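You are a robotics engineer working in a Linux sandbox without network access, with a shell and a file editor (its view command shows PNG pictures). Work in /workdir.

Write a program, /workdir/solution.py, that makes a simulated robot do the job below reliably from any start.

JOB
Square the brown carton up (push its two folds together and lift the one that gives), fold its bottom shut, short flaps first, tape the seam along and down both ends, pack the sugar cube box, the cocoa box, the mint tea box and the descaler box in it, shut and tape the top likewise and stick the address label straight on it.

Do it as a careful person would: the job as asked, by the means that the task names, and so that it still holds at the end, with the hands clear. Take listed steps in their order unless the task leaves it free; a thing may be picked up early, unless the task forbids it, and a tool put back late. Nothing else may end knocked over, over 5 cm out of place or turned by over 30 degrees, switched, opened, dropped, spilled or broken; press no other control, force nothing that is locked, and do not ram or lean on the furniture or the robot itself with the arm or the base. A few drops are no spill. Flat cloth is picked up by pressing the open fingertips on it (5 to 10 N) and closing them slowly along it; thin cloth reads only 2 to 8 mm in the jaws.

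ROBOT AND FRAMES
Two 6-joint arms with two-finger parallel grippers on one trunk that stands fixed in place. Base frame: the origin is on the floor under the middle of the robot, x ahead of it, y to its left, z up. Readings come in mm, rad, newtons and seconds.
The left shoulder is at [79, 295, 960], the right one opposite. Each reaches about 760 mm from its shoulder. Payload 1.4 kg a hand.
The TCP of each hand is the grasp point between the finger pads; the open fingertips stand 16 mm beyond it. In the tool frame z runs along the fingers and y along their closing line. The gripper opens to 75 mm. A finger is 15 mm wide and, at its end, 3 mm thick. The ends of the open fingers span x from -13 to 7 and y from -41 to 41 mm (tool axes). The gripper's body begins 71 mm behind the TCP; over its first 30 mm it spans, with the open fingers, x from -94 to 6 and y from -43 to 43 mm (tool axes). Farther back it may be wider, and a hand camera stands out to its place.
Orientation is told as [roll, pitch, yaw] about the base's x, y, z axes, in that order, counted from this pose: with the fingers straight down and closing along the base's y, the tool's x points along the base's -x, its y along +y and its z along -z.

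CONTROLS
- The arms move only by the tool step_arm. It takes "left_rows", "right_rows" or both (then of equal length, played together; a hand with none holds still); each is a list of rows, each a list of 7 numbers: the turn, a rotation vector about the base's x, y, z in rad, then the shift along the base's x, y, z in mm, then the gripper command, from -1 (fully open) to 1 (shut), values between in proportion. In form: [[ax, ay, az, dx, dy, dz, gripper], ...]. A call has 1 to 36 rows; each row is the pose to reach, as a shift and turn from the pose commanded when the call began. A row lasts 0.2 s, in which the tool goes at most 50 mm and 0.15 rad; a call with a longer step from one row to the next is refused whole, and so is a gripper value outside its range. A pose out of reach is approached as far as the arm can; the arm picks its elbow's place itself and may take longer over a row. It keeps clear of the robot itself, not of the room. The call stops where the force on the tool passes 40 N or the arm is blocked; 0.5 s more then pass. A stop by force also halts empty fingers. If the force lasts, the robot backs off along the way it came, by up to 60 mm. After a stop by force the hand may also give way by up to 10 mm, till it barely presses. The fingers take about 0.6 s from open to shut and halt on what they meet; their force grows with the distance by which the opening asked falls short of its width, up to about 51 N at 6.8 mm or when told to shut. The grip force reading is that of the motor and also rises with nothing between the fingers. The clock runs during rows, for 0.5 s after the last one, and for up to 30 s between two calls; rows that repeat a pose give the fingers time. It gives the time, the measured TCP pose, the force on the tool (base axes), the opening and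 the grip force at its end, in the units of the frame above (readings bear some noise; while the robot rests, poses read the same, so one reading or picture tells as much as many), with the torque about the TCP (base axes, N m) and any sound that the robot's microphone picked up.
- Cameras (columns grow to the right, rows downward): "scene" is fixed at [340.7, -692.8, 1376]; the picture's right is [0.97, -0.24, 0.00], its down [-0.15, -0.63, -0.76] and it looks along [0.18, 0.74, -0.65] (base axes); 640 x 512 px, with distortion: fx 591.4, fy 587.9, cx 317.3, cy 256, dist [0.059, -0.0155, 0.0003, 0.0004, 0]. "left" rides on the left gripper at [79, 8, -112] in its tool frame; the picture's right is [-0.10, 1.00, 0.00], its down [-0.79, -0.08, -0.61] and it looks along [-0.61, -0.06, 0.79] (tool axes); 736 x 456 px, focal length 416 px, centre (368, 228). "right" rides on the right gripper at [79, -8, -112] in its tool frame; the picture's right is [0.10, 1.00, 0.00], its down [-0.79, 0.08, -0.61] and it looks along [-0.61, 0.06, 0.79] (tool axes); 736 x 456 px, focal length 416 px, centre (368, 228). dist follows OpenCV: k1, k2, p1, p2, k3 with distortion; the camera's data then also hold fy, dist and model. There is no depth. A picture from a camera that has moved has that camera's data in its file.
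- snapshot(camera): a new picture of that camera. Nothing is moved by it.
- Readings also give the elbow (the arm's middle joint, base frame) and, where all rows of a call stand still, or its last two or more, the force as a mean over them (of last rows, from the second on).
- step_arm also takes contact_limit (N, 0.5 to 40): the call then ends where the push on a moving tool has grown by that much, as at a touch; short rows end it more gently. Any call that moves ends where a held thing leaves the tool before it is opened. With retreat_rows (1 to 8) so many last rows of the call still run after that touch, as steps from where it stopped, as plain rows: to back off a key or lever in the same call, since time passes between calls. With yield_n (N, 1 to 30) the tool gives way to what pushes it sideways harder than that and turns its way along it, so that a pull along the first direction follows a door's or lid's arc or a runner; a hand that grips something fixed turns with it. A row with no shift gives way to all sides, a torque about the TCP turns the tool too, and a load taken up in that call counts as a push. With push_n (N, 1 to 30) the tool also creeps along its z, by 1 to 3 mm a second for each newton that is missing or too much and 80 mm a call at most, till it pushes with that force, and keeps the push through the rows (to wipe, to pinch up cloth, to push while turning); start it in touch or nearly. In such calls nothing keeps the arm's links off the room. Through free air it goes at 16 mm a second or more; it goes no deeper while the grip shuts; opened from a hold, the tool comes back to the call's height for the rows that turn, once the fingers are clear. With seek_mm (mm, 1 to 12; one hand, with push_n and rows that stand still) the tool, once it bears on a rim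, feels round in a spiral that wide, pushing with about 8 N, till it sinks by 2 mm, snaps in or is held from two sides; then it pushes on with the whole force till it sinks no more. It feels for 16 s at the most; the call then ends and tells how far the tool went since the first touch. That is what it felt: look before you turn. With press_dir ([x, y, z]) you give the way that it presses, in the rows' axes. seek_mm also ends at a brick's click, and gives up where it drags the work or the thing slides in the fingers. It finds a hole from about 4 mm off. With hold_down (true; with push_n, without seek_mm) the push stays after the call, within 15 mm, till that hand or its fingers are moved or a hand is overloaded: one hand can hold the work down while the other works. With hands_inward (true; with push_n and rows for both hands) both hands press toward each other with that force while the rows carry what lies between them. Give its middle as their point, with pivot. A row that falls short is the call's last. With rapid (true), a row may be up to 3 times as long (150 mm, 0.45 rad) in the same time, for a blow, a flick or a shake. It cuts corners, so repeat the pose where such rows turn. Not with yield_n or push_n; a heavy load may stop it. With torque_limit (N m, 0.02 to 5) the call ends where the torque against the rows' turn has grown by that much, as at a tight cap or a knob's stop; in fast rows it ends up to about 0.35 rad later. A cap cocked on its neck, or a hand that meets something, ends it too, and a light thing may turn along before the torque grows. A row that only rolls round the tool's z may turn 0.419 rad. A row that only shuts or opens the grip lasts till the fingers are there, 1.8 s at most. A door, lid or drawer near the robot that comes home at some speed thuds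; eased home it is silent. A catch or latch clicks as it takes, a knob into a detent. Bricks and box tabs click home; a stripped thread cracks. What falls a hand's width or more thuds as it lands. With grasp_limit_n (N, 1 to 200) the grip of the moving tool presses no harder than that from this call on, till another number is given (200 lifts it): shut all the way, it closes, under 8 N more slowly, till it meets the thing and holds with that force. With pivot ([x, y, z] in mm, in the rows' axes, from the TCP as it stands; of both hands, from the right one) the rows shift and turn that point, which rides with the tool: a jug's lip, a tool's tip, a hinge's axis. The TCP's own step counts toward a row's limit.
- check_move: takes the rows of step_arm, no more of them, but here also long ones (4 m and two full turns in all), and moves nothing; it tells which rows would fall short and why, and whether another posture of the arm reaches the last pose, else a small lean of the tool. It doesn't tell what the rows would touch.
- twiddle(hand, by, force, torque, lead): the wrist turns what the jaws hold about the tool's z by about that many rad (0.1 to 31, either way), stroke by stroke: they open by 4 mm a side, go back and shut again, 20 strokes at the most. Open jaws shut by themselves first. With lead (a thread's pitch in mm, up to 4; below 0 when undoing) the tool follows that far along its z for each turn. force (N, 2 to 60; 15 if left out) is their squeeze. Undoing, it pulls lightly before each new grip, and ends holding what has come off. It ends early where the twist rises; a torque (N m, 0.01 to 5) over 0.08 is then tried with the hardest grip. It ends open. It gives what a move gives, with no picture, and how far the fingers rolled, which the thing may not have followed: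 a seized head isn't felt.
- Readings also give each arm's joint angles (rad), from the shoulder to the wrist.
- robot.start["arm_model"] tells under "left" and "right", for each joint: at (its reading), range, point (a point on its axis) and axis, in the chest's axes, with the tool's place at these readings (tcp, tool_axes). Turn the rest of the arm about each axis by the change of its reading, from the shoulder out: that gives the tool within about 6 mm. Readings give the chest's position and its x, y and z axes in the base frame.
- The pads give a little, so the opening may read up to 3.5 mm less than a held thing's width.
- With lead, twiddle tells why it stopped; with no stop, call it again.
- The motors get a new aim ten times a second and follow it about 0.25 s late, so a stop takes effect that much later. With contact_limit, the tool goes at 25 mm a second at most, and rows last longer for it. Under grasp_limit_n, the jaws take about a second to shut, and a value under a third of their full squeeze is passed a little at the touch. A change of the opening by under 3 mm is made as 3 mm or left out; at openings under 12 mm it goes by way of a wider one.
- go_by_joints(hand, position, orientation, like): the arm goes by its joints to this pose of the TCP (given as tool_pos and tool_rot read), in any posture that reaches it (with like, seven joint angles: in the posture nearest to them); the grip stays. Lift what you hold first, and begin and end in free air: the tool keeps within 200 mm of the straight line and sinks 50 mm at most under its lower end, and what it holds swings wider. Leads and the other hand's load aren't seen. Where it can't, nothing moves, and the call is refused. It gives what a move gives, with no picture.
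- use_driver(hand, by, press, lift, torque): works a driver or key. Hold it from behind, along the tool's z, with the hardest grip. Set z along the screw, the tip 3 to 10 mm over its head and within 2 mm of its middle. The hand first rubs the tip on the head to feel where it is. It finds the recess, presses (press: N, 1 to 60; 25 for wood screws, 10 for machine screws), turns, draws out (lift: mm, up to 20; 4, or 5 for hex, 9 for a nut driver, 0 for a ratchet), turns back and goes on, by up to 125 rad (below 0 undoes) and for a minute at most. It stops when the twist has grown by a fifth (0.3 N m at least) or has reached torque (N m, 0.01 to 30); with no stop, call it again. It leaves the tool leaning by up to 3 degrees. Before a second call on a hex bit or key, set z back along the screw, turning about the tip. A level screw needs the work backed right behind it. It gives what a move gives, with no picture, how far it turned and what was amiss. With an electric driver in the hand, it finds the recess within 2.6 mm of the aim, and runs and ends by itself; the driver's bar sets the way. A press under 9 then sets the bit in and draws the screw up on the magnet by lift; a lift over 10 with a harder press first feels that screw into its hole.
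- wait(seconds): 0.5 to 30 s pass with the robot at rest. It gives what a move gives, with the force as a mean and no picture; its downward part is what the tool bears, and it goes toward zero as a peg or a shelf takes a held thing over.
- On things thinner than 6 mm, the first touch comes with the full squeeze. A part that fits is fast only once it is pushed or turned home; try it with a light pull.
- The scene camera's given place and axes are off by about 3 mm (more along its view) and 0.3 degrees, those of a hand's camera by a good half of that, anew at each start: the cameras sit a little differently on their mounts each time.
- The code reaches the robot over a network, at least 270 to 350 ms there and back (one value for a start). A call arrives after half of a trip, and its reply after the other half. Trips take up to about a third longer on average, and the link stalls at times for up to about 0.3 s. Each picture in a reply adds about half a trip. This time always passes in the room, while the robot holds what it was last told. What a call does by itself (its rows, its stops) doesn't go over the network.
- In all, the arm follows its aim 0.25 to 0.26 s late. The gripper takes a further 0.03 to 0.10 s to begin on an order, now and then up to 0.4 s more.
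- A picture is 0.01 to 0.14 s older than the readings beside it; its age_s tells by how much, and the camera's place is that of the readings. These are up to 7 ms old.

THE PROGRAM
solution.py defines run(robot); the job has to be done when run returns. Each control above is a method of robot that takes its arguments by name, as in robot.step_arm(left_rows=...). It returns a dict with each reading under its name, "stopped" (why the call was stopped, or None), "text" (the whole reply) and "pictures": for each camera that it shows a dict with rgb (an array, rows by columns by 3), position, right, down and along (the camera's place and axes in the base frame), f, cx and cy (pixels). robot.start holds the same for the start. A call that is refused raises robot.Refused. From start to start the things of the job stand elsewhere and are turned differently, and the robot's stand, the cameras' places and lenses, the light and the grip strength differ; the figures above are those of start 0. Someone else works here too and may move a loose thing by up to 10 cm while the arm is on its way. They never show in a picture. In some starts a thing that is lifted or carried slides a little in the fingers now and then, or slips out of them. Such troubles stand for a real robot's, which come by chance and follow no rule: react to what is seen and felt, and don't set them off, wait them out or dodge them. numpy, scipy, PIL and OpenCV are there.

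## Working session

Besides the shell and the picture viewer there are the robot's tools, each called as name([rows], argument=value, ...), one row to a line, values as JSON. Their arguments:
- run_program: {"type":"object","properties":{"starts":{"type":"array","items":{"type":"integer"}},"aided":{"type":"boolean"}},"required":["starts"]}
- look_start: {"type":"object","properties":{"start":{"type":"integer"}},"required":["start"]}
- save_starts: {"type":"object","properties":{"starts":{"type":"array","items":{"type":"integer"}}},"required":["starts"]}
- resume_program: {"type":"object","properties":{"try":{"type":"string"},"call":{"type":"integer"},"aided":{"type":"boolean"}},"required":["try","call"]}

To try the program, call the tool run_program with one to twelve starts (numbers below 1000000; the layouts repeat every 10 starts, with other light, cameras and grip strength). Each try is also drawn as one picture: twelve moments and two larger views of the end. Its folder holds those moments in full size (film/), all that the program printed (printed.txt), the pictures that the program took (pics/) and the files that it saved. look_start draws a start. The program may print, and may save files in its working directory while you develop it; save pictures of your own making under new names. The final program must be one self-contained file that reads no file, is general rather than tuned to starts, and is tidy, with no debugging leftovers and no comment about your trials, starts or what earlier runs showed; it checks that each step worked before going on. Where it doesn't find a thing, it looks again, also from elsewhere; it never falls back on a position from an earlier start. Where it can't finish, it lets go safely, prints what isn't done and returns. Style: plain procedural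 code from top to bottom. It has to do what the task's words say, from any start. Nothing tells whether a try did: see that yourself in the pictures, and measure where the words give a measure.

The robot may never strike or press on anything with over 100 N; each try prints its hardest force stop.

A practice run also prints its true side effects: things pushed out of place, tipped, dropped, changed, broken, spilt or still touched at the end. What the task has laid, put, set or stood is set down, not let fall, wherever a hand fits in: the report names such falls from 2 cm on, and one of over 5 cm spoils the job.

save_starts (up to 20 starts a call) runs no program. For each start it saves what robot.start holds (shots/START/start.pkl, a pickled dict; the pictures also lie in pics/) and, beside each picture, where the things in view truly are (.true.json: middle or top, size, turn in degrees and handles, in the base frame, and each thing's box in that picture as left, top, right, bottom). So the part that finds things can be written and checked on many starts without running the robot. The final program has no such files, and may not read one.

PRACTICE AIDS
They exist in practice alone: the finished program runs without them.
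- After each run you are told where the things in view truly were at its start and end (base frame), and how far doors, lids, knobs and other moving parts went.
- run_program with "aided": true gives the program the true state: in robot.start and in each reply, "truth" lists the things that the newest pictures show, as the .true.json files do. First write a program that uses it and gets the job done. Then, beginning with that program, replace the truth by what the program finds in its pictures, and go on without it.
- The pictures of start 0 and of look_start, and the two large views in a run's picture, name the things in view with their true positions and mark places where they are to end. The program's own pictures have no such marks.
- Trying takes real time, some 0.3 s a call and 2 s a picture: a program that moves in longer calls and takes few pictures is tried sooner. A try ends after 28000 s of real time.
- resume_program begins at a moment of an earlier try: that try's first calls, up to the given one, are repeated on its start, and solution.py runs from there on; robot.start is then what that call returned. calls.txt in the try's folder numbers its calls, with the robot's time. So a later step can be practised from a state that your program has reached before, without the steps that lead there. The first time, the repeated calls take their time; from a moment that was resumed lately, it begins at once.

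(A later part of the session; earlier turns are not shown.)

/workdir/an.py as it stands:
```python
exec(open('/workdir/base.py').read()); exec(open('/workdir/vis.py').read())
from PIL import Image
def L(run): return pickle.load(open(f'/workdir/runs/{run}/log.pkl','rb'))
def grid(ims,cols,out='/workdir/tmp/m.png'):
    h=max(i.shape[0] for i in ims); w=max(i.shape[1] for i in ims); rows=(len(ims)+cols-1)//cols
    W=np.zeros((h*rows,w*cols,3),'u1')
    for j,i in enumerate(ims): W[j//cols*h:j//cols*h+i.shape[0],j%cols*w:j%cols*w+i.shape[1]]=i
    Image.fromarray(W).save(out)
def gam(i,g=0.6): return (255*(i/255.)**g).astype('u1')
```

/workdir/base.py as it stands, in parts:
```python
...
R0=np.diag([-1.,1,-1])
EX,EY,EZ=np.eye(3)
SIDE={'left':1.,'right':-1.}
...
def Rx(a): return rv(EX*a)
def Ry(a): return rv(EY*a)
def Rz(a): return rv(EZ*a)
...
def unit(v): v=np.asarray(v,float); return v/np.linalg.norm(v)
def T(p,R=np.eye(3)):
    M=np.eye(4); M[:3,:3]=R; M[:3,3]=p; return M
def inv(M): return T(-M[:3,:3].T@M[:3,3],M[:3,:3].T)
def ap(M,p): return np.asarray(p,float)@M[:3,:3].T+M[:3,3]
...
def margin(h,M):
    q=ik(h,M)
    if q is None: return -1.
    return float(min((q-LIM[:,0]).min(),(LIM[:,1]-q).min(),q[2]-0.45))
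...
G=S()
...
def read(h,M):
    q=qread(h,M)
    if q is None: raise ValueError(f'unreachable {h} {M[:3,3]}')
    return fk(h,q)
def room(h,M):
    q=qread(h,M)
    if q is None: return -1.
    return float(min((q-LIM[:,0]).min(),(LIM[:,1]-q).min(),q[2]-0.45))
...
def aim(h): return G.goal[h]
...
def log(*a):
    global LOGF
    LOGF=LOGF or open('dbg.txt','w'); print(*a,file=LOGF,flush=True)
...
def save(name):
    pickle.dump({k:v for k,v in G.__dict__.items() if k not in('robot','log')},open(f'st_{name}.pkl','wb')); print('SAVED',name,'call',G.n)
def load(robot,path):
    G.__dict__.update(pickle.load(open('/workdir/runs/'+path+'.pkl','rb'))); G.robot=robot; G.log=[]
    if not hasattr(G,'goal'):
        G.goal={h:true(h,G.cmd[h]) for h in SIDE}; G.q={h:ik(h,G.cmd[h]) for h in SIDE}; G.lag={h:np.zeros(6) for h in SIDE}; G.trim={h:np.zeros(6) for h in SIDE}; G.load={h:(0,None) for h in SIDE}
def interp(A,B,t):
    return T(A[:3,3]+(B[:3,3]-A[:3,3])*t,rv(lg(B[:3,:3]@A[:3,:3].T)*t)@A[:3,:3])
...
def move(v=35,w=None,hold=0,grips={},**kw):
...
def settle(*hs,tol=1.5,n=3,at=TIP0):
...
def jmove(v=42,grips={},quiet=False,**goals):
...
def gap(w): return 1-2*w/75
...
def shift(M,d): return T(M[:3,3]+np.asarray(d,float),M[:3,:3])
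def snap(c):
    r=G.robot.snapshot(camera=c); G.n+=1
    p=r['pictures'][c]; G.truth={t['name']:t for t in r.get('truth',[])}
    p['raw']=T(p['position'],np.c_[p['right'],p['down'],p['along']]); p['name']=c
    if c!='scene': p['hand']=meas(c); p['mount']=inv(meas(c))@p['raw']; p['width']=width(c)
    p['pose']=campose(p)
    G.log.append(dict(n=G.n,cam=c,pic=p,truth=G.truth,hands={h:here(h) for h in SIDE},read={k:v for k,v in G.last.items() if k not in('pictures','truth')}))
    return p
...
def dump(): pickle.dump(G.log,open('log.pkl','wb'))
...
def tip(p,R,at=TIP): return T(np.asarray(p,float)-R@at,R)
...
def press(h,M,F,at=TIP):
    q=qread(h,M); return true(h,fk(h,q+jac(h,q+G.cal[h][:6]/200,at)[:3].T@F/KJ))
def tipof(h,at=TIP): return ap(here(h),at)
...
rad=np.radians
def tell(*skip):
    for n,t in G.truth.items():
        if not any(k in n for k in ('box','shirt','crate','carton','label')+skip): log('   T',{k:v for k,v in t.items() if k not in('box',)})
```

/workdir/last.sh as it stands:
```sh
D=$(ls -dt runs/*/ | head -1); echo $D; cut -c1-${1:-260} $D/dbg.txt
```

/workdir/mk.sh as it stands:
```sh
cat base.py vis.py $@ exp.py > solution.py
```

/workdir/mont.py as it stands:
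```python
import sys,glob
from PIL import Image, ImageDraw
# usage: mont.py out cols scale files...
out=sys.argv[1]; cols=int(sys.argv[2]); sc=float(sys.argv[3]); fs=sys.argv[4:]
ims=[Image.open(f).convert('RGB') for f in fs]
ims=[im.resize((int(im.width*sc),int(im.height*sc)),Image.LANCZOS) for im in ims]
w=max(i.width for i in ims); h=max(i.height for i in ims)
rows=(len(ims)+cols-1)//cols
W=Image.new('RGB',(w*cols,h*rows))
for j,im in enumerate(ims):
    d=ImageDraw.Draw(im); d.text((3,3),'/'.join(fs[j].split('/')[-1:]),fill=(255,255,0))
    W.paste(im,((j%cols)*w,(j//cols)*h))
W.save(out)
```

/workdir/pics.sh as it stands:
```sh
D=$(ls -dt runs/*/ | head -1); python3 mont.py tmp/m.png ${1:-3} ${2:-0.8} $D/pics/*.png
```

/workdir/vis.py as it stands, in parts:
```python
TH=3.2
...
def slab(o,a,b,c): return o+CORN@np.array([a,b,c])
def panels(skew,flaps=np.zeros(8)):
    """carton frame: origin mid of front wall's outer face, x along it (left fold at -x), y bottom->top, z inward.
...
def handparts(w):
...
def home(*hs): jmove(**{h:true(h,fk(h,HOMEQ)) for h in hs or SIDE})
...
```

View /workdir/tmp/m.png

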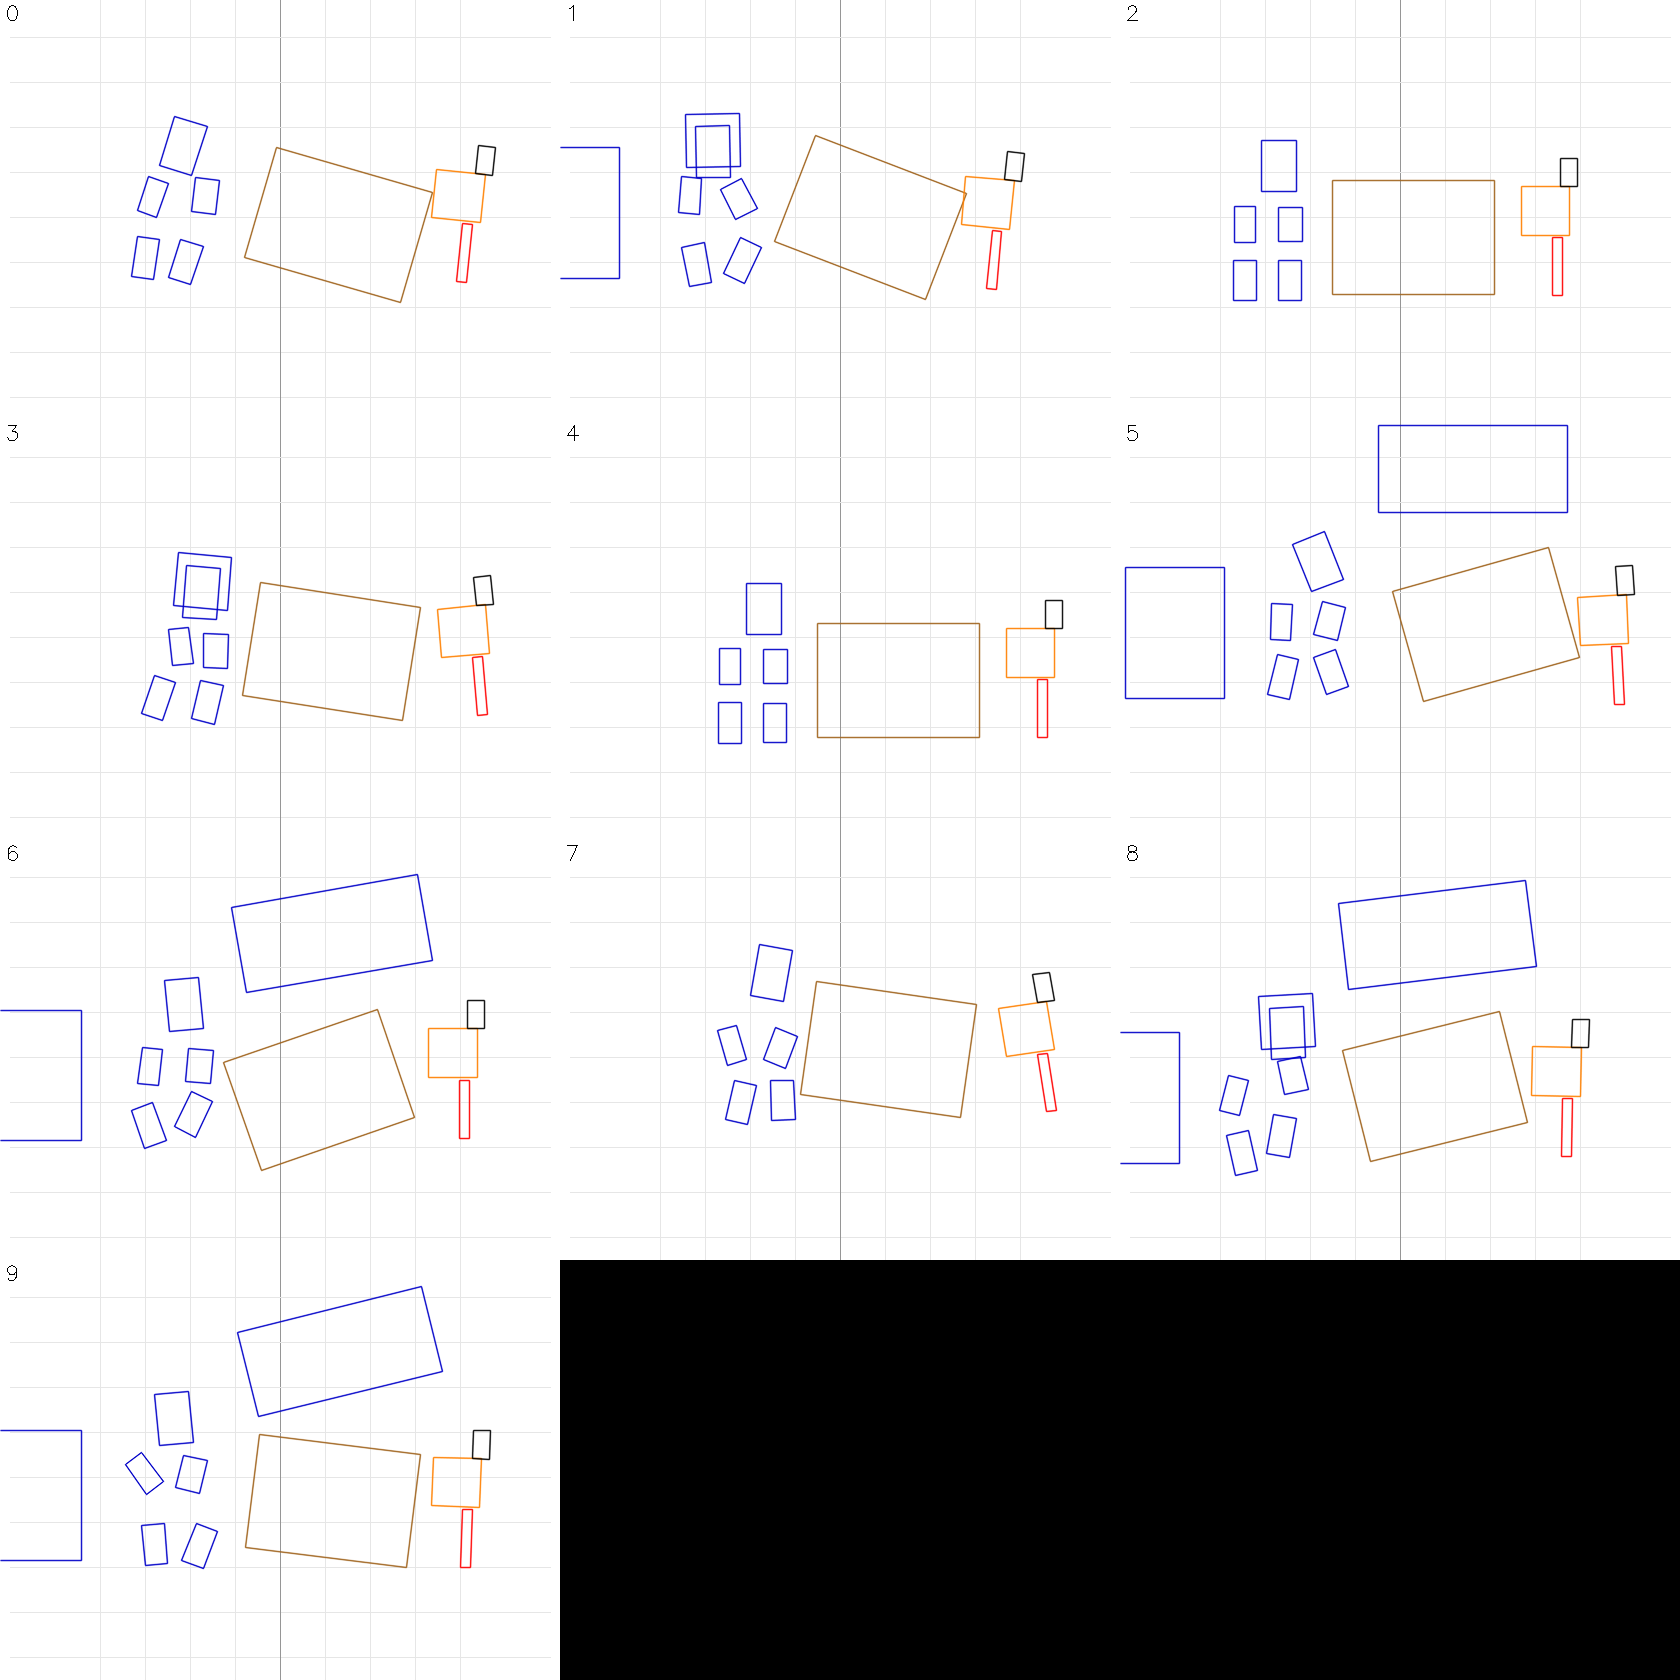

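```bash
cd /workdir; cat > aid.py <<'E'
NAMES=['front','right','back','left']
def truth_carton(prev=None):
    t={k.replace('brown carton','').strip():v for k,v in G.truth.items() if k.startswith('brown carton')}
    C,skew,fl=prev or G.carton; fl=fl.copy()
    for n in ('left wall','right wall'):
        if n in t: skew=rad(t[n]['now'])
    if 'back wall' in t: skew=np.pi-rad(t['back wall']['now'])
    keys=['','right wall','back wall','left wall']+[f'{n} {e} flap' for e in('bottom','top') for n in NAMES]
    for i,k in enumerate(keys[4:]):
        if k in t: fl[i]=rad(t[k]['now'])
    P=panels(skew,fl).mean(1); idx=[i for i,k in enumerate(keys) if k in t]
    A=P[idx]; B=np.array([t[keys[i]]['centre'] for i in idx])
    R,_=Rot.align_vectors(B-B.mean(0),A-A.mean(0)); C=T(B.mean(0)-R.apply(A.mean(0)),R.as_matrix())
    return (C,skew,fl),len(idx),abs(ap(C,A)-B).max()
def report(tag=''):
    (C,skew,fl),n,e=truth_carton(); mid=ap(C,[75*np.cos(skew),0,TH+75*np.sin(skew)])
    log('   TRUE',tag,'mid',mid,'u',C[:3,0]*100,'w',C[:3,1]*100,'skew %.0f'%np.degrees(skew),'flaps',np.degrees(fl).round(),n,round(e,1))
    return C,skew,fl
def peek(tag='',cam='scene'):
    snap(cam); G.carton=report(tag); tell('leaflet','gun','feeder')
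E
cat > job.py <<'E'
def hand(az,tilt,roll=0.): return Rz(az)@Ry(-tilt)@Rz(roll)@R0
def yawof(v): return np.arctan2(v[1],v[0])
def choose(h,make,options,need=0.12):
    best=None
    for o in options:
        Ms=make(o); m=min(room(h,M) for M in Ms)
        if m>=need: return Ms
        if best is None or m>best[0]: best=(m,Ms)
    log('LOW MARGIN',h,best[0]); return best[1]
def open_folds():
    C=G.carton[0]; U=C[:3,0]; B=Rz(yawof(C[:3,1])); P=lambda u,z: ap(C,[u,0,z])
    L=choose('left',lambda t:[tip(P(u,z),B@Rx(-0.35)@Ry(-t)@R0) for u,z in((-118,2),(-118,90),(-30,2))],np.arange(0.15,0.8,0.05)); RL=L[0][:3,:3]
    R=choose('right',lambda t:[tip(P(u,z),B@Rx(-0.05)@Ry(-t)@R0) for u,z in((268,3),(268,90),(190,150))],np.arange(0.15,0.8,0.05)); RR=R[0][:3,:3]
    jmove(left=L[1],right=R[1],grips={'left':1,'right':1})
    move(left=tip(P(-118,20),RL),right=tip(P(268,20),RR),v=15); settle('left','right')
    move(left=L[0],right=R[0],v=5); settle('left','right')
    def both(F,a,s=0):
        a=rad(a); return press('left',tip(P(-107+s,2),RL),U*F),press('right',tip(P(107+s+150*np.cos(a),max(3,150*np.sin(a)-2-10*np.sin(a))),RR),-U*F)
    l,r=both(0,2); move(left=l,right=r,v=4)
    for F,a,s in ((22,2,0),(24,10,0),(18,15,0),(12,22,0),(6,35,0),(4,50,20),(3,65,50),(3,80,75)):
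        l,r=both(F,a,s); move(left=l,right=r,v=12,hold=1); log(F,a,ap(inv(C),tipof('left')),ap(inv(C),tipof('right')))
    peek('held')
    way=[both(F,a,75) for F,a in((2,65),(1,50),(0,38),(0,30))]
    move(left=[w[0] for w in way],right=[w[1] for w in way],v=12)
    move(left=[shift(aim('left'),-U*12),shift(aim('left'),-U*25+EZ*150)],right=[shift(aim('right'),U*12+EZ*5),shift(aim('right'),U*15+EZ*90)],v=15)
def overbend(amax):
    C,skew,_=G.carton; U=C[:3,0]; W=C[:3,1]; az=yawof(W)
    opts=[(a,r) for a in(-0.3,-0.6,0) for r in (np.pi/2,-np.pi/2)]
    L=choose('left',lambda o:[tip(ap(C,p),hand(az+o[0],0.8,o[1])) for p in((20,-150,60),(20,-135,16),(20,-110,8),(20,-110,3))],opts)
    def arc(t):
        R=Rz(az)@Rx(0.1)@Ry(-t)@R0; out=[]
        for a in np.r_[skew-0.25,np.linspace(skew,amax,10)]:
            lip=np.clip(np.pi/2-a,0,0.3)/0.3; n=np.array([np.sin(a),0,-np.cos(a)]); e=np.array([np.cos(a),0,np.sin(a)])
            p=np.array([105,-15,TH])+(e*150+[6,0,-20])*lip+(e*128+n*6)*(1-lip)
            out.append((tip(ap(C,p),R),C[:3,:3]@-n*np.clip((a-skew)*5,0,4)))
        return out
    t=next(t for t in np.arange(0.1,0.9,0.05) if min(room('right',M) for M,F in arc(t))>0.12); A=arc(t)
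    first=shift(A[1][0],U*20)
    jmove(left=L[0],right=shift(first,EZ*60),grips={'left':1,'right':1}); move(left=L[1],right=first,v=12); settle('left')
    move(left=L[2:],v=6); move(left=press('left',L[3],-EZ*14),v=12,hold=2); log('pin',ap(inv(C),tipof('left')))
    way=[press('right',M,F) for M,F in A[1:]]
    move(right=way[:5],v=10,hold=1); peek('mid')
    move(right=way[5:],v=10,hold=2); peek('held'); log('push',ap(inv(C),tipof('right')),ap(inv(C),tipof('left')))
    back=[M for M,F in A[:3:-1]]
    move(right=back+[shift(back[-1],U*20+EZ*60)],v=12)
    move(left=[L[2],L[1],L[0]],v=12)
E
cat > exp.py <<'E'
def run(robot):
    load(robot,'006_start2/st_cal'); G.carton=(G.TC,rad(2.2),np.zeros(8))
    home(); open_folds(); peek('rest'); save('open')
    overbend(rad(140)); peek('rest'); save('bent'); dump()
E
echo 'cat base.py vis.py aid.py job.py exp.py > solution.py' > mk.sh; sh mk.sh
```

```text
(no output)
```

resume_program(try="006_start2", call=48, aided=true)

```text
start 2: the program ran to its end; ended at 158 s after 33 calls; force stops 0; side effects: none; picture: runs/018_start2/film.png
truly, at the start (base frame, mm): brown carton middle [455.0, 44.0, 752.0], turned -90.0 degrees; sugar cube box middle [360.0, 244.0, 768.0], turned 0.0 degrees; brown carton inside top [410.0, 44.0, 828.0], turned -90.0 degrees; cocoa box middle [360.0, 344.0, 770.0], turned 0.0 degrees; mint tea box middle [485.0, 244.0, 770.0], turned 0.0 degrees; descaler box middle [485.0, 344.0, 765.0], turned 0.0 degrees; address label middle [614.0, 269.0, 825.0], turned -90.0 degrees; brown carton front bottom flap middle [366.0, 44.0, 752.0], turned to 0.0 degrees (shut 90.0, open 0.0); brown carton left bottom flap middle [370.0, 74.0, 758.0], turned to 0.0 degrees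 (shut 90.0, open 0.0); brown carton back bottom flap middle [366.0, -106.0, 761.0], turned to 0.0 degrees (shut 90.0, open 0.0); brown carton right bottom flap middle [370.0, -136.0, 754.0], turned to -0.0 degrees (shut 90.0, open 0.0); brown carton left wall middle [455.0, 74.0, 758.0], turned to 2.0 degrees (shut 90.0, open 0.0); brown carton back wall middle [455.0, -106.0, 761.0], turned to 178.0 degrees (shut 90.0, open 0.0); brown carton right wall middle [455.0, -136.0, 754.0], turned to 2.0 degrees (shut 90.0, open 0.0); brown carton left top flap middle [540.0, 74.0, 758.0], turned to 0.0 degrees (shut 90.0, open 0.0); brown carton front top flap middle [544.0, 44.0, 752.0], turned to 0.0 degrees (shut 90.0, open 0.0)
truly, at the end (base frame, mm): brown carton middle [456.0, -20.0, 752.0], turned -89.0 degrees; brown carton inside top [412.0, -20.0, 829.0], turned -89.0 degrees; mint tea box middle [485.0, 244.0, 770.0], turned 0.0 degrees; descaler box middle [485.0, 344.0, 765.0], turned 0.0 degrees; address label middle [614.0, 269.0, 825.0], turned -90.0 degrees; brown carton back bottom flap middle [368.0, -41.0, 904.0], turned to 0.0 degrees (shut 90.0, open 0.0); brown carton front bottom flap middle [368.0, -21.0, 752.0], turned to -0.0 degrees (shut 90.0, open 0.0); brown carton right bottom flap middle [373.0, -138.0, 828.0], turned to -0.0 degrees (shut 90.0, open 0.0); brown carton left bottom flap middle [370.0, 76.0, 828.0], turned to 0.4 degrees (shut 90.0, open 0.0); brown carton right wall middle [458.0, -137.0, 828.0], turned to 82.1 degrees (shut 90.0, open 0.0); brown carton back wall middle [457.0, -40.0, 904.0], turned to 97.9 degrees (shut 90.0, open 0.0); brown carton right top flap middle [543.0, -136.0, 828.0], turned to -0.0 degrees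 (shut 90.0, open 0.0); brown carton left wall middle [455.0, 77.0, 828.0], turned to 82.1 degrees (shut 90.0, open 0.0); red tape gun middle [479.0, -331.0, 779.0], turned 0.0 degrees; brown carton back top flap middle [545.0, -39.0, 904.0], turned to 0.0 degrees (shut 90.0, open 0.0); brown carton front top flap middle [545.0, -19.0, 752.0], turned to 0.1 degrees (shut 90.0, open 0.0)
truly, parts that move: brown carton front bottom flap turns from 90 (shut) to 0 (open) degrees: 0 at the start, 0 to 0.1 on the way, -0 at the end; brown carton left bottom flap turns from 90 (shut) to 0 (open) degrees: 0 at the start, 0 to 0.4 on the way, 0.4 at the end; brown carton back bottom flap turns from 90 (shut) to 0 (open) degrees: 0 at the start, 0 to 0 on the way, 0 at the end; brown carton right bottom flap turns from 90 (shut) to 0 (open) degrees: -0 at the start, -0 to -0 on the way, -0 at the end; brown carton left wall turns from 90 (shut) to 0 (open) degrees: 2 at the start, 2 to 135 on the way, 82.1 at the end; brown carton back wall turns from 90 (shut) to 0 (open) degrees: 178 at the start, 45 to 178 on the way, 97.9 at the end; brown carton right wall turns from 90 (shut) to 0 (open) degrees: 2 at the start, 2 to 135 on the way, 82.1 at the end; brown carton left top flap turns from 90 (shut) to 0 (open) degrees: 0 at the start, 0 to 0 on the way, 0 at the end
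SAVED open call 68
SAVED bent call 81
```

```bash
cd /workdir; sh last.sh 250; sh pics.sh 3 0.9
```

```text
runs/018_start2/
#49 t=91.6 L [ 384.7  203.  1000.7] e=[ 1.6 -0.6  0.3] r=[-0.5 -0.2  0.2] F=[-5.9  1.8 -4.4] w=75.0/0.1; R [ 377.6 -191.   998.7] e=[-2.5  2.4 -2.4] r=[0.1 0.4 0.6] F=[-0.4 -1.7 -0.2] w=75.0/0.1; 
#50 t=93.4 L [450.4 171.  856.3] e=[-0.4  0.7  1.9] r=[ 0.1 -0.  -0. ] F=[-4.3 -0.3  1.7] w=0.0/41.7; R [ 449.5 -219.7  855.6] e=[-0.7  0.6  0.2] r=[-0.2  0.1 -0.2] F=[-2.3 -0.1  1.1] w=0.0/38.9; 
#51 t=95.2 L [450.4 169.1 784.9] e=[-0.4 -1.1  0.4] r=[-0.1 -0.3  0.1] F=[-0.6  0.1  2.3] w=0.0/41.8; R [ 449.6 -219.4  785.4] e=[-0.6  0.9 -0. ] r=[-0.1  0.1 -0.2] F=[ 0.  -0.6  0.9] w=0.0/38.4; 
   settled 0 ('left', array([-0.3, -1.2,  0.5])) ('right', array([-0.6,  0.8, -0. ]))
#52 t=96.8 L [449.5 169.3 767.7] e=[-1.3 -0.9  1.3] r=[-0.1 -0.1  0.1] F=[-0.1  0.3  2.3] w=0.0/41.6; R [ 449.  -219.5  769. ] e=[-1.2  0.8  0.7] r=[-0.1 -0.2 -0.1] F=[-0.2 -1.5  1.7] w=0.0/38.5; 
   settled 2 ('left', array([ 0.7, -0.5, -1.2])) ('right', array([-0.5, -0.1, -1.6]))
#56 t=101.9 L [453.  160.4 766.1] e=[ 2.2  1.1 -0.4] r=[ 0.1 -0.3  0.5] F=[-0.7 -0.4 -0.7] w=0.0/41.5; R [ 450.4 -211.5  768.3] e=[ 0.2 -2.3 -0.1] r=[ 0.1 -0.1 -0.2] F=[-4.1 -1.8  1.4] w=0.0/38.6; 
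#57 t=105.1 L [450.6 152.6 768.3] e=[ 10.3  92.  -41.7] r=[20.4  0.1  7.7] F=[-6.4 21.1  1.8] w=0.0/41.3; R [ 453.3 -202.   771.8] e=[  -0.1 -114.   -20.3] r=[-22.7   1.4  -5.9] F=[ -4.3 -22.2   1.1] w=0.0/38.3; 
22 2 [-100.    -0.2    4. ] [249.2   3.3   6.5]
#58 t=106.7 L [450.7 152.1 768.5] e=[ 12.7  99.5 -46.5] r=[22.3 -0.3  8.3] F=[-3.4 22.4  0. ] w=0.0/41.4; R [ 454.2 -199.3  789.9] e=[   2.9 -124.   -25. ] r=[-24.4   0.9  -6.6] F=[  0.5 -23.4  -0.5] w=0.0/38.4; 
24 10 [-99.5  -0.    4.2] [246.4   4.3  24.6]
#59 t=108.4 L [449.2 154.8 766.6] e=[  4.9  77.6 -34. ] r=[16.9  0.6  5.7] F=[ 1.6 15.7  2. ] w=0.0/41.5; R [ 459.8 -197.8  804.6] e=[  5.5 -93.5 -11.8] r=[-17.7   0.1  -4.5] F=[  0.8 -15.4   0.2] w=0.0/38.5; 
18 15 [-102.3   -1.6    2.3] [244.9  10.1  39.4]
#60 t=110.0 L [449.1 156.7 765.8] e=[  0.5  53.3 -21.9] r=[11.4  0.8  3.5] F=[1.2 9.7 0.5] w=0.0/41.6; R [ 460.7 -194.1  821.5] e=[  5.7 -62.9  -3. ] r=[-11.2  -0.6  -2.7] F=[ 5.5 -9.5  0.6] w=0.0/38.7; 
12 22 [-104.2   -1.7    1.4] [241.2  11.1  56.4]
#61 t=111.6 L [449. 159. 765.] e=[ -1.8  28.1 -11.1] r=[5.7 0.7 1.4] F=[-0.4  4.5  1.2] w=0.0/41.9; R [ 454.1 -183.9  844.6] e=[  0.5 -35.8  -2.3] r=[-6.8  0.2 -1.1] F=[ 0.4 -6.6 -0.9] w=0.0/38.6; 
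6 35 [-106.6   -1.9    0.6] [231.6   4.1  79.3]
#62 t=113.2 L [449.3 147.7 765.1] e=[-2.1 27.9 -8.1] r=[6.2 1.  1.7] F=[-0.3  4.2  0.4] w=0.0/41.6; R [ 451.9 -178.8  871.8] e=[ -0.7 -25.9  -0.5] r=[-4.8  0.5 -1.1] F=[ 4.8 -2.8 -0.1] w=0.0/38.5; 
4 50 [-96.1  -1.5   0.4] [226.6   1.7 106.5]
#63 t=114.8 L [450.6 123.9 765.1] e=[-1.1 29.7 -6.9] r=[6.1 0.7 1.8] F=[-3.1  5.9  1.4] w=0.0/41.6; R [ 452.3 -175.8  890.8] e=[  0.3 -20.2  -0.5] r=[-3.7  0.3 -0.6] F=[ 0.9 -3.4  0.5] w=0.0/38.7; 
3 65 [-72.5  -0.1   0.4] [223.6   2.1 125.5]
#64 t=116.4 L [451.2 103.7 764.9] e=[-0.8 35.  -7.7] r=[6.7 0.7 2.3] F=[-3.2  9.4  2.7] w=0.0/41.2; R [ 453.3 -163.2  906.9] e=[  1.4 -20.1   4.6] r=[-3.5 -0.3 -0.7] F=[-4.  -5.   1.6] w=0.0/38.4; 
3 80 [-52.5   0.6   0.2] [211.    3.2 141.6]
   TRUE held mid [459.9 -36.3 824.6] u [   0.1 -100.    -0.6] w [100.    0.1  -0.1] skew 70 flaps [ 0. -0.  0.  0.  0. -0.  0.  0.] 12 0.8
#66 t=120.3 L [451.   95.3 764.6] e=[ 0.4 11.  -1.8] r=[1.7 0.2 0.6] F=[-1.8  1.5  1.9] w=0.0/42.1; R [ 450.5 -265.8  834.2] e=[ 0.3 -1.7  0.9] r=[ 0.1 -0.1 -0.5] F=[2.9 1.3 1. ] w=0.0/38.7; 
#67 t=123.6 L [451.9 111.1 911.7] e=[ 1.3  1.8 -4.7] r=[0.3 0.6 0.5] F=[-1.1 -0.4 -1.3] w=0.0/41.4; R [ 450.2 -280.3  921.5] e=[ 0.1 -1.2 -1.9] r=[ 0.3  0.3 -0.3] F=[-0.1 -0.2 -2.8] w=0.0/39.0; 
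   TRUE rest mid [457.9 -88.8 784. ] u [  -0.1 -100.    -0.3] w [100.   -0.1   0.1] skew 24 flaps [ 0. -0.  0.  0.  0. -0.  0.  0.] 11 0.6
#69 t=128.5 L [298.3 -31.1 818.2] e=[ 0.4  2.5 -3.6] r=[0.4 0.  0.3] F=[ 0.1 -3.1 -0.5] w=0.0/41.7; R [ 438.4 -291.   870.1] e=[ 0.4 -1.   0.9] r=[ 0.2 -0.1 -0.2] F=[-3.7  0.6 -0.3] w=0.0/39.1; 
#70 t=130.3 L [314.3 -31.5 777.6] e=[ 1.4  2.1 -0.3] r=[0.  0.  0.3] F=[-1.1  3.2  1.6] w=0.0/41.3; R [ 438.  -291.1  811. ] e=[-0.  -1.2  1.8] r=[ 0.2 -0.2 -0.2] F=[-2.3 -0.1  2. ] w=0.0/38.3; 
   settled 2 ('left', array([ 0.5, -1.2, -0.3]))
#73 t=134.8 L [337.6 -32.7 764.8] e=[-0.3  0.9 -0. ] r=[ 0.1  0.  -0.1] F=[-1.4  4.1  3.9] w=0.0/41.1; 
#74 t=136.8 L [334.7 -32.4 760.8] e=[ 35.  -40.1  53.5] r=[ -8.7 -11.7   1.4] F=[ 1.2 -1.5  9.2] w=0.0/41.7; ["left hand out of reach, approached as far as the arm can: row 6 (row 6: the arm would meet the robot's body; short by 10.0 mm and 0.035 rad
pin [  18.9 -113.5   -1.2]
#75 t=141.8 R [ 434.8 -162.3  904.9] e=[ -5.1 -13.7   5.1] r=[-2.3  0.9 -0.4] F=[-5.7 -3.9  1.2] w=0.0/38.7; 
   TRUE mid mid [456.6 -37.  826.5] u [   1.2 -100.     0.1] w [100.    1.2  -0.1] skew 77 flaps [-0. -0.  0.  0.  0. -0.  0.  0.] 11 0.7
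#77 t=146.7 R [437.8 -30.4 862.8] e=[  0.8 -10.2  13.8] r=[-0.4 -0.3 -0.4] F=[-7.6 -7.3  3.5] w=0.0/39.1; 
   TRUE held mid [455.8  33.5 806.6] u [   1.  -100.     0.3] w [100.   1.  -0.] skew 135 flaps [-0. -0.  0.  0.  0. -0.  0.  0.] 11 0.7
push [  8.2 -15.6  96.5] [  18.7 -113.4   -1.2]
#79 t=153.2 R [ 438.9 -224.3  940.4] e=[ 0.8 -2.1 -1.7] r=[-0.   0.2 -0.4] F=[-0.9  0.5 -2.6] w=0.0/39.1; 
#80 t=157.0 L [308.  -42.3 832.2] e=[10.1 -8.6 10.4] r=[-1.7 -3.3  0.5] F=[ 0.8  0.9 -3.7] w=0.0/41.6; 
   TRUE rest mid [456.5 -30.  828. ] u [   1.2 -100.     0.3] w [100.    1.2  -0. ] skew 82 flaps [-0. -0.  0.  0.  0. -0.  0.  0.] 11 0.7
```

View /workdir/tmp/m.png

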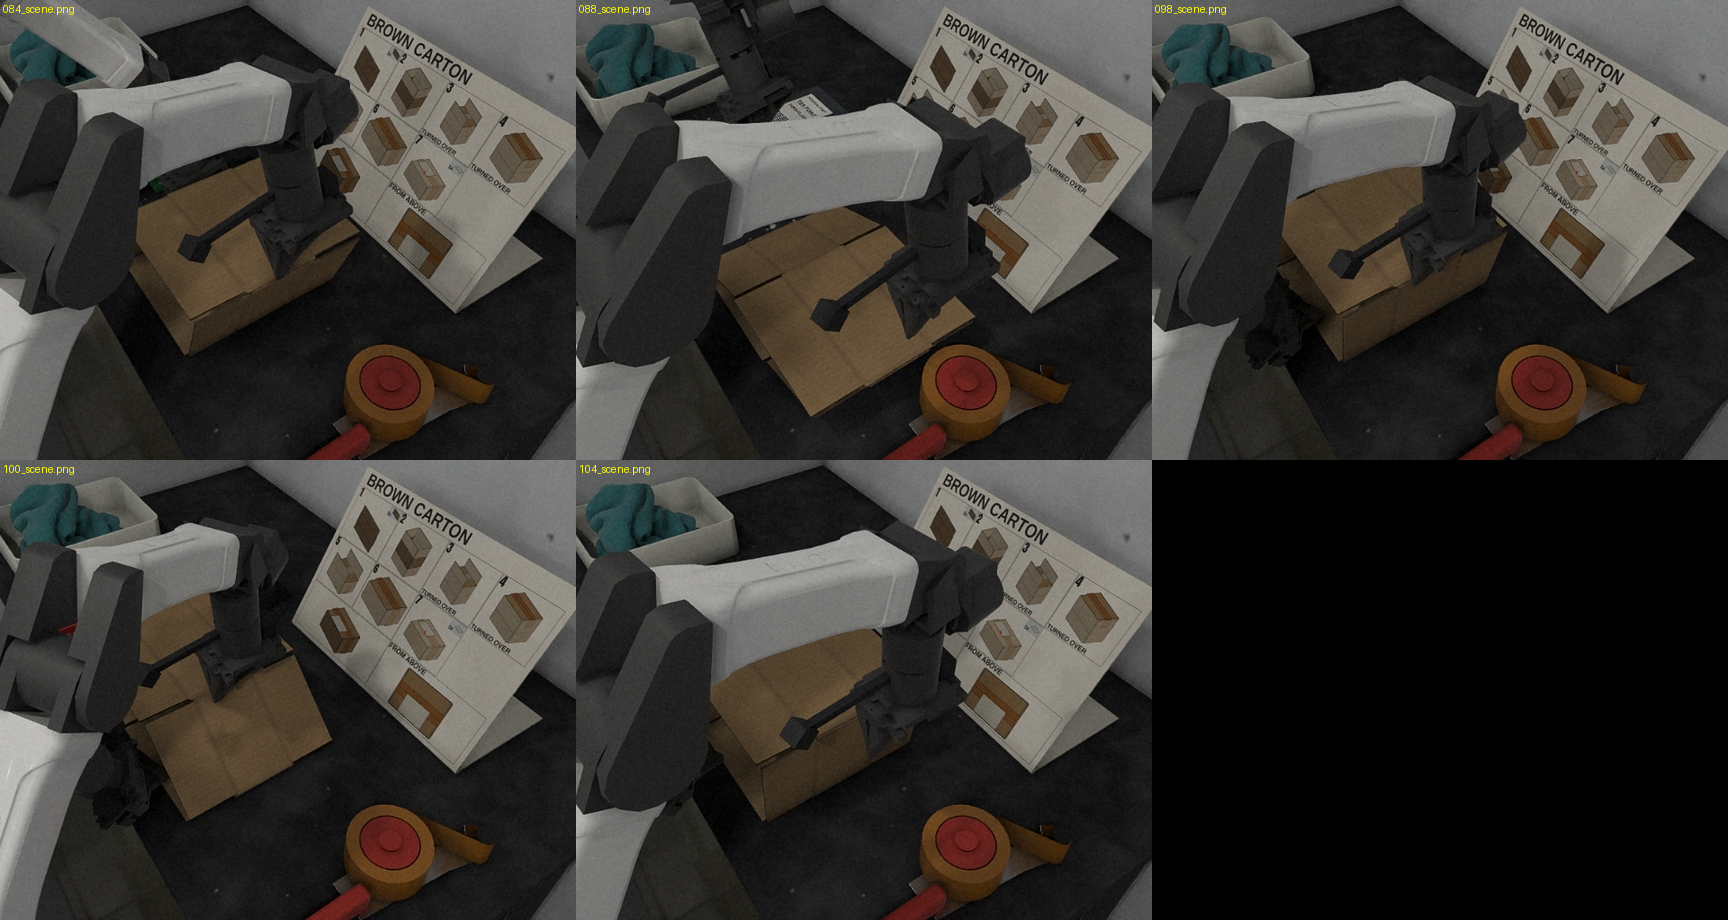

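```bash
cd /workdir; cat > t.py <<'E'
exec(open('an.py').read())
def clampR(h,psi,beta,sg):
    u=-EY*SIDE[h]; e=np.array([np.sin(psi),0,np.cos(psi)]); z=u*np.cos(beta)+e*np.sin(beta); x=sg*(e*np.cos(beta)-u*np.sin(beta))
    return np.c_[x,np.cross(z,x),z]
HP=np.vstack(handparts(75)+[slab(np.array([60,-28,-132.]),EX*40,EY*56,EZ*40)])
for sg in (1,-1):
  for beta in (15,25,35):
    for x,y in ((430,-60),(500,-160)):
        s=f'sg{sg} b{beta} x{x} '
        for psi in range(30,271,30):
            z=878
            Ms={h:tip([x,y+108*SIDE[h],z],clampR(h,rad(psi),rad(beta),sg)) for h in SIDE}
            m=min(margin(h,M) for h,M in Ms.items()); low=ap(Ms['left'],HP)[:,2].min()-z
            s+=f' {psi}:{m:5.2f}/{low:4.0f}'
        print(s)
E
python3 t.py
```

```text
sg1 b15 x430  30:-1.57/-134 60:-1.23/-110 90:-0.32/ -62 120: 0.14/ -60 150: 0.09/ -76 180: 0.15/ -72 210:-0.11/ -76 240:-0.64/ -60 270:-1.00/ -62
sg1 b15 x500  30:-1.50/-134 60:-1.28/-110 90:-0.61/ -62 120:-0.83/ -60 150:-0.76/ -76 180:-0.45/ -72 210:-1.00/ -76 240:-1.00/ -60 270:-1.00/ -62
sg1 b25 x430  30:-1.43/-167 60:-1.14/-115 90:-0.44/ -62 120: 0.35/ -48 150: 0.38/ -55 180: 0.39/ -48 210:-0.05/ -55 240:-0.81/ -48 270:-1.00/ -62
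sg1 b25 x500  30:-1.46/-167 60:-1.35/-115 90:-0.09/ -62 120:-0.34/ -48 150:-0.25/ -55 180:-0.11/ -48 210:-1.00/ -55 240:-1.00/ -48 270:-1.00/ -62
sg1 b35 x430  30:-1.38/-195 60:-1.16/-131 90:-0.57/ -62 120: 0.33/ -40 150: 0.52/ -33 180: 0.52/ -22 210:-0.07/ -33 240:-1.00/ -40 270:-1.00/ -62
sg1 b35 x500  30:-1.33/-195 60:-1.11/-131 90:-0.20/ -62 120: 0.11/ -40 150: 0.05/ -33 180: 0.09/ -22 210:-1.00/ -33 240:-1.00/ -40 270:-1.00/ -62
sg-1 b15 x430  30:-1.50/-133 60:-1.05/ -93 90:-0.02/ -62 120: 0.12/ -90 150: 0.07/ -94 180:-0.11/ -73 210:-0.23/ -94 240:-0.31/ -90 270:-0.63/ -62
sg-1 b15 x500  30:-1.80/-133 60:-1.76/ -93 90:-1.00/ -62 120:-0.14/ -90 150:-0.17/ -94 180:-0.48/ -73 210:-1.00/ -94 240:-1.00/ -90 270:-1.00/ -62
sg-1 b25 x430  30:-1.39/-149 60:-0.94/-102 90:-0.13/ -62 120: 0.28/ -81 150: 0.16/ -80 180: 0.07/ -56 210: 0.06/ -80 240:-0.38/ -81 270:-0.79/ -62
sg-1 b25 x500  30:-1.32/-149 60:-1.12/-102 90: 0.04/ -62 120: 0.18/ -81 150:-0.04/ -80 180:-0.25/ -56 210:-1.00/ -80 240:-1.00/ -81 270:-1.00/ -62
sg-1 b35 x430  30:-1.37/-161 60:-0.98/-109 90:-0.25/ -62 120: 0.32/ -72 150: 0.19/ -64 180: 0.13/ -38 210: 0.07/ -64 240:-0.49/ -72 270:-1.03/ -62
sg-1 b35 x500  30:-1.23/-161 60:-0.93/-109 90: 0.08/ -62 120: 0.23/ -72 150: 0.02/ -64 180:-0.13/ -38 210:-1.00/ -64 240:-1.00/ -72 270:-1.00/ -62
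```

```bash
cd /workdir; cat > t.py <<'E'
exec(open('an.py').read())
HP=np.vstack(handparts(0)+[slab(np.array([60,-28,-132.]),EX*40,EY*56,EZ*40)])
def clampR(h,psi,beta,roll):
    s=SIDE[h]; return Ry(psi-np.pi)@Rx(-s*(np.pi/2-beta))@Rz(s*roll)@R0
for h in ('left','right'):
 for y in (-40,-160):
  print(h,y)
  for beta in (15,30,45):
   for roll in (-90,-45,0,45,90):
    s=f' b{beta} r{roll:3d} '
    for x in (400,450,500):
        ok=[psi for psi in range(0,330,5) if margin(h,tip([x,y+108*SIDE[h],868],clampR(h,rad(psi),rad(beta),rad(roll))))>0.08]
        s+=f' x{x}: {ok[0]}-{ok[-1]}({len(ok)*5})' if ok else ' none'
    print(s)
E
python3 t.py
```

```text
left -40
 b15 r-90  x400: 120-245(130) x450: 110-235(130) x500: 100-220(125)
 b15 r-45  x400: 110-245(140) x450: 105-230(130) x500: 95-215(125)
 b15 r  0  x400: 105-245(145) x450: 95-235(145) x500: 90-220(135)
 b15 r 45  x400: 105-250(150) x450: 95-240(150) x500: 85-225(145)
 b15 r 90  x400: 110-250(65) x450: 95-240(100) x500: 85-230(150)
 b30 r-90  x400: 115-225(115) x450: 110-215(110) x500: 105-205(105)
 b30 r-45  x400: 110-225(120) x450: 105-215(115) x500: 100-200(105)
 b30 r  0  x400: 105-225(125) x450: 100-215(120) x500: 95-200(110)
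 b30 r 45  x400: 105-230(130) x450: 100-220(125) x500: 95-205(115)
 b30 r 90  x400: 110-230(125) x450: 105-225(125) x500: 95-215(125)
 b45 r-90  x400: 115-215(105) x450: 110-205(100) x500: 105-195(95)
 b45 r-45  x400: 110-215(110) x450: 105-205(105) x500: 100-190(95)
 b45 r  0  x400: 105-215(115) x450: 100-205(110) x500: 95-190(100)
 b45 r 45  x400: 110-220(115) x450: 105-210(110) x500: 95-195(105)
 b45 r 90  x400: 115-220(110) x450: 105-210(110) x500: 100-205(110)
left -160
 b15 r-90  x400: 115-275(165) x450: 105-260(160) x500: 95-250(160)
 b15 r-45  x400: 105-260(160) x450: 95-260(170) x500: 85-250(170)
 b15 r  0  x400: 100-235(140) x450: 90-240(155) x500: 75-245(175)
 b15 r 45  x400: 100-190(95) x450: 85-195(115) x500: 70-200(135)
 b15 r 90  x400: 105-265(30) x450: 85-270(55) x500: 70-125(60)
 b30 r-90  x400: 110-245(140) x450: 105-225(125) x500: 95-205(115)
 b30 r-45  x400: 105-245(145) x450: 100-220(125) x500: 90-200(115)
 b30 r  0  x400: 100-250(155) x450: 95-225(135) x500: 85-200(120)
 b30 r 45  x400: 100-250(155) x450: 95-240(150) x500: 85-215(135)
 b30 r 90  x400: 110-130(25) x450: 100-130(35) x500: 90-135(50)
 b45 r-90  x400: 105-220(120) x450: 100-205(110) x500: 95-190(100)
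 b45 r-45  x400: 100-215(120) x450: 95-200(110) x500: 95-185(95)
 b45 r  0  x400: 100-220(125) x450: 95-200(110) x500: 90-185(100)
 b45 r 45  x400: 100-225(130) x450: 95-210(120) x500: 90-190(105)
 b45 r 90  x400: 110-130(25) x450: 100-135(40) x500: 95-140(50)
right -40
 b15 r-90  x400: 110-210(105) x450: 105-205(105) x500: 100-195(100)
 b15 r-45  x400: 105-210(110) x450: 100-200(105) x500: 95-190(100)
 b15 r  0  x400: 100-210(115) x450: 95-200(110) x500: 90-190(105)
 b15 r 45  x400: 100-215(120) x450: 95-205(115) x500: 90-195(110)
 b15 r 90  x400: 100-220(125) x450: 95-210(120) x500: 90-200(115)
 b30 r-90  x400: 115-210(100) x450: 110-205(100) x500: 105-195(95)
 b30 r-45  x400: 110-210(105) x450: 105-200(100) x500: 100-190(95)
 b30 r  0  x400: 105-210(110) x450: 100-200(105) x500: 95-190(100)
 b30 r 45  x400: 105-215(115) x450: 100-205(110) x500: 95-195(105)
 b30 r 90  x400: 105-220(120) x450: 100-210(115) x500: 95-200(110)
 b45 r-90  x400: 115-210(100) x450: 110-200(95) x500: 105-195(95)
 b45 r-45  x400: 110-205(100) x450: 105-200(100) x500: 100-190(95)
 b45 r  0  x400: 105-205(105) x450: 100-200(105) x500: 100-190(95)
 b45 r 45  x400: 105-210(110) x450: 105-200(100) x500: 100-190(95)
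 b45 r 90  x400: 110-215(110) x450: 105-205(105) x500: 100-195(100)
right -160
 b15 r-90  none none none
 b15 r-45  none none none
 b15 r  0  none none none
 b15 r 45  none none none
 b15 r 90  none none none
 b30 r-90  none x450: 100-100(5) x500: 95-105(15)
 b30 r-45  x400: 105-185(85) x450: 95-180(90) x500: 95-170(80)
 b30 r  0  x400: 105-185(85) x450: 95-175(85) x500: 90-170(85)
 b30 r 45  x400: 105-190(90) x450: 95-180(90) x500: 90-170(85)
 b30 r 90  x400: 105-190(90) x450: 95-185(95) x500: 90-175(90)
 b45 r-90  x400: 105-195(95) x450: 105-190(90) x500: 100-185(90)
 b45 r-45  x400: 105-195(95) x450: 100-185(90) x500: 100-180(85)
 b45 r  0  x400: 100-195(100) x450: 100-185(90) x500: 95-175(85)
 b45 r 45  x400: 100-195(100) x450: 95-185(95) x500: 95-180(90)
 b45 r 90  x400: 100-200(105) x450: 100-190(95) x500: 95-185(95)
```

```bash
cd /workdir; python3 - <<'E'
s=open('job.py').read()
a=s.index('def open_folds'); b=s.index('def overbend')
s=s[:a]+'''def open_folds(goal):
    C=G.carton[0]; lean={}
    def at(h,C,u,z,F=0): return press(h,tip(ap(C,[u,0,z]),C[:3,:3]@Rz(np.pi/2)@Rx(-0.35 if h=='left' else -0.05)@Ry(-lean[h])@R0),C[:3,0]*F*SIDE[h]) if F else tip(ap(C,[u,0,z]),C[:3,:3]@Rz(np.pi/2)@Rx(-0.35 if h=='left' else -0.05)@Ry(-lean[h])@R0)
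    for h,pts in (('left',((C,-118,2),(C,-118,90),(goal,-107,2),(goal,-130,150))),('right',((C,268,3),(C,268,90),(goal,140,150)))):
        for lean[h] in np.arange(0.15,0.9,0.05):
            if min(room(h,at(h,*p)) for p in pts)>0.15: break
    log('lean',lean)
    jmove(left=at('left',C,-118,90),right=at('right',C,268,90),grips={'left':1,'right':1})
    move(left=at('left',C,-118,20),right=at('right',C,268,20),v=15); settle('left','right')
    move(left=at('left',C,-118,2),right=at('right',C,268,3),v=5); settle('left','right')
    def both(F,a,s=0):
        a=rad(a); D=interp(C,goal,s); return at('left',D,-107,2,F),at('right',D,107+150*np.cos(a),max(3,150*np.sin(a)-2-10*np.sin(a)),F)
    l,r=both(0,2); move(left=l,right=r,v=4)
    for F,a,s in ((22,2,0),(24,10,0),(18,15,0),(12,22,0),(6,35,0),(5,50,0.1),(5,65,0.6),(5,80,1)):
        l,r=both(F,a,s); move(left=l,right=r,v=12,hold=1,quiet=True)
    peek('held')
    way=[both(F,a,1) for F,a in((2,65),(1,50),(0,38),(0,30))]; U=goal[:3,0]
    move(left=[w[0] for w in way],right=[w[1] for w in way],v=12)
    move(left=[shift(aim('left'),-U*12),shift(aim('left'),-U*25+EZ*150)],right=[shift(aim('right'),U*12+EZ*5),shift(aim('right'),U*15+EZ*90)],v=15)
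'''+s[b:]+'''
def middle():
    """frame at the carton's middle: x away from the robot, y to the left along the long walls, z up; and its half sizes along x and z"""
    C,skew,fl=G.carton; y=-C[:3,0]*np.sign(-C[1,0]); y[2]=0; y=unit(y)
    return T(ap(C,[75*np.cos(skew),0,TH+75*np.sin(skew)]),np.c_[np.cross(y,EZ),y,EZ])
def tumble(place,high,low,grab):
    M=middle(); beta=rad(35); N=T([place[0],place[1],750+high],Ry(np.pi/2))
    def held(h,M,out=0.,F=0.):
        s=SIDE[h]; R=M[:3,:3]@Ry(rad(107)-np.pi)@Rx(-s*(np.pi/2-beta))@Rz(s*np.pi/2)@R0
        P=tip(ap(M,[grab[0],s*(108+out),grab[1]]),R,np.array([7,0,16.]))
        return press(h,P,-M[:3,1]*s*F) if F else P
    def carried(t):
        A=interp(M,N,t); a=t*np.pi/2
        A[2,3]=750+low*np.cos(a)+high*np.sin(a)+18; return A
    way=[shift(M,EZ*18)]+[carried(t) for t in np.linspace(0.1,1,10)]+[shift(N,-EZ*4)]
    log('room',{h:np.array([room(h,held(h,A,0,10))*100 for A in way]) for h in SIDE})
    jmove(**{h:shift(held(h,M,50),EZ*70) for h in SIDE},grips={h:gap(45) for h in SIDE})
    move(**{h:[held(h,M,40),held(h,M,10)] for h in SIDE},v=15); settle('left','right')
    move(**{h:held(h,M,0) for h in SIDE},v=4); move(**{h:held(h,M,0,10) for h in SIDE},v=8,hold=2); peek('clamped')
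    move(**{h:[held(h,A,0,10) for A in way[:6]] for h in SIDE},v=12); peek('half')
    move(**{h:[held(h,A,0,10) for A in way[6:-1]] for h in SIDE},v=12); peek('turned')
    move(**{h:held(h,way[-1],0,10) for h in SIDE},v=4,hold=2); peek('down')
    move(**{h:[held(h,way[-1]),held(h,N,15),shift(held(h,N,60),EZ*30)] for h in SIDE},v=12)
'''
open('job.py','w').write(s)
E
cat > exp.py <<'E'
def run(robot):
    load(robot,'006_start2/st_cal'); G.carton=(G.TC,rad(2.2),np.zeros(8))
    home(); open_folds(T([485,-20,750],Rz(-np.pi/2))); peek('rest'); save('open')
    overbend(rad(150)); peek('rest'); save('bent')
    home(); tumble((430,-30),123,78,(0,30)); peek('stood'); save('stood'); dump()
E
sh mk.sh
```

```text
(no output)
```

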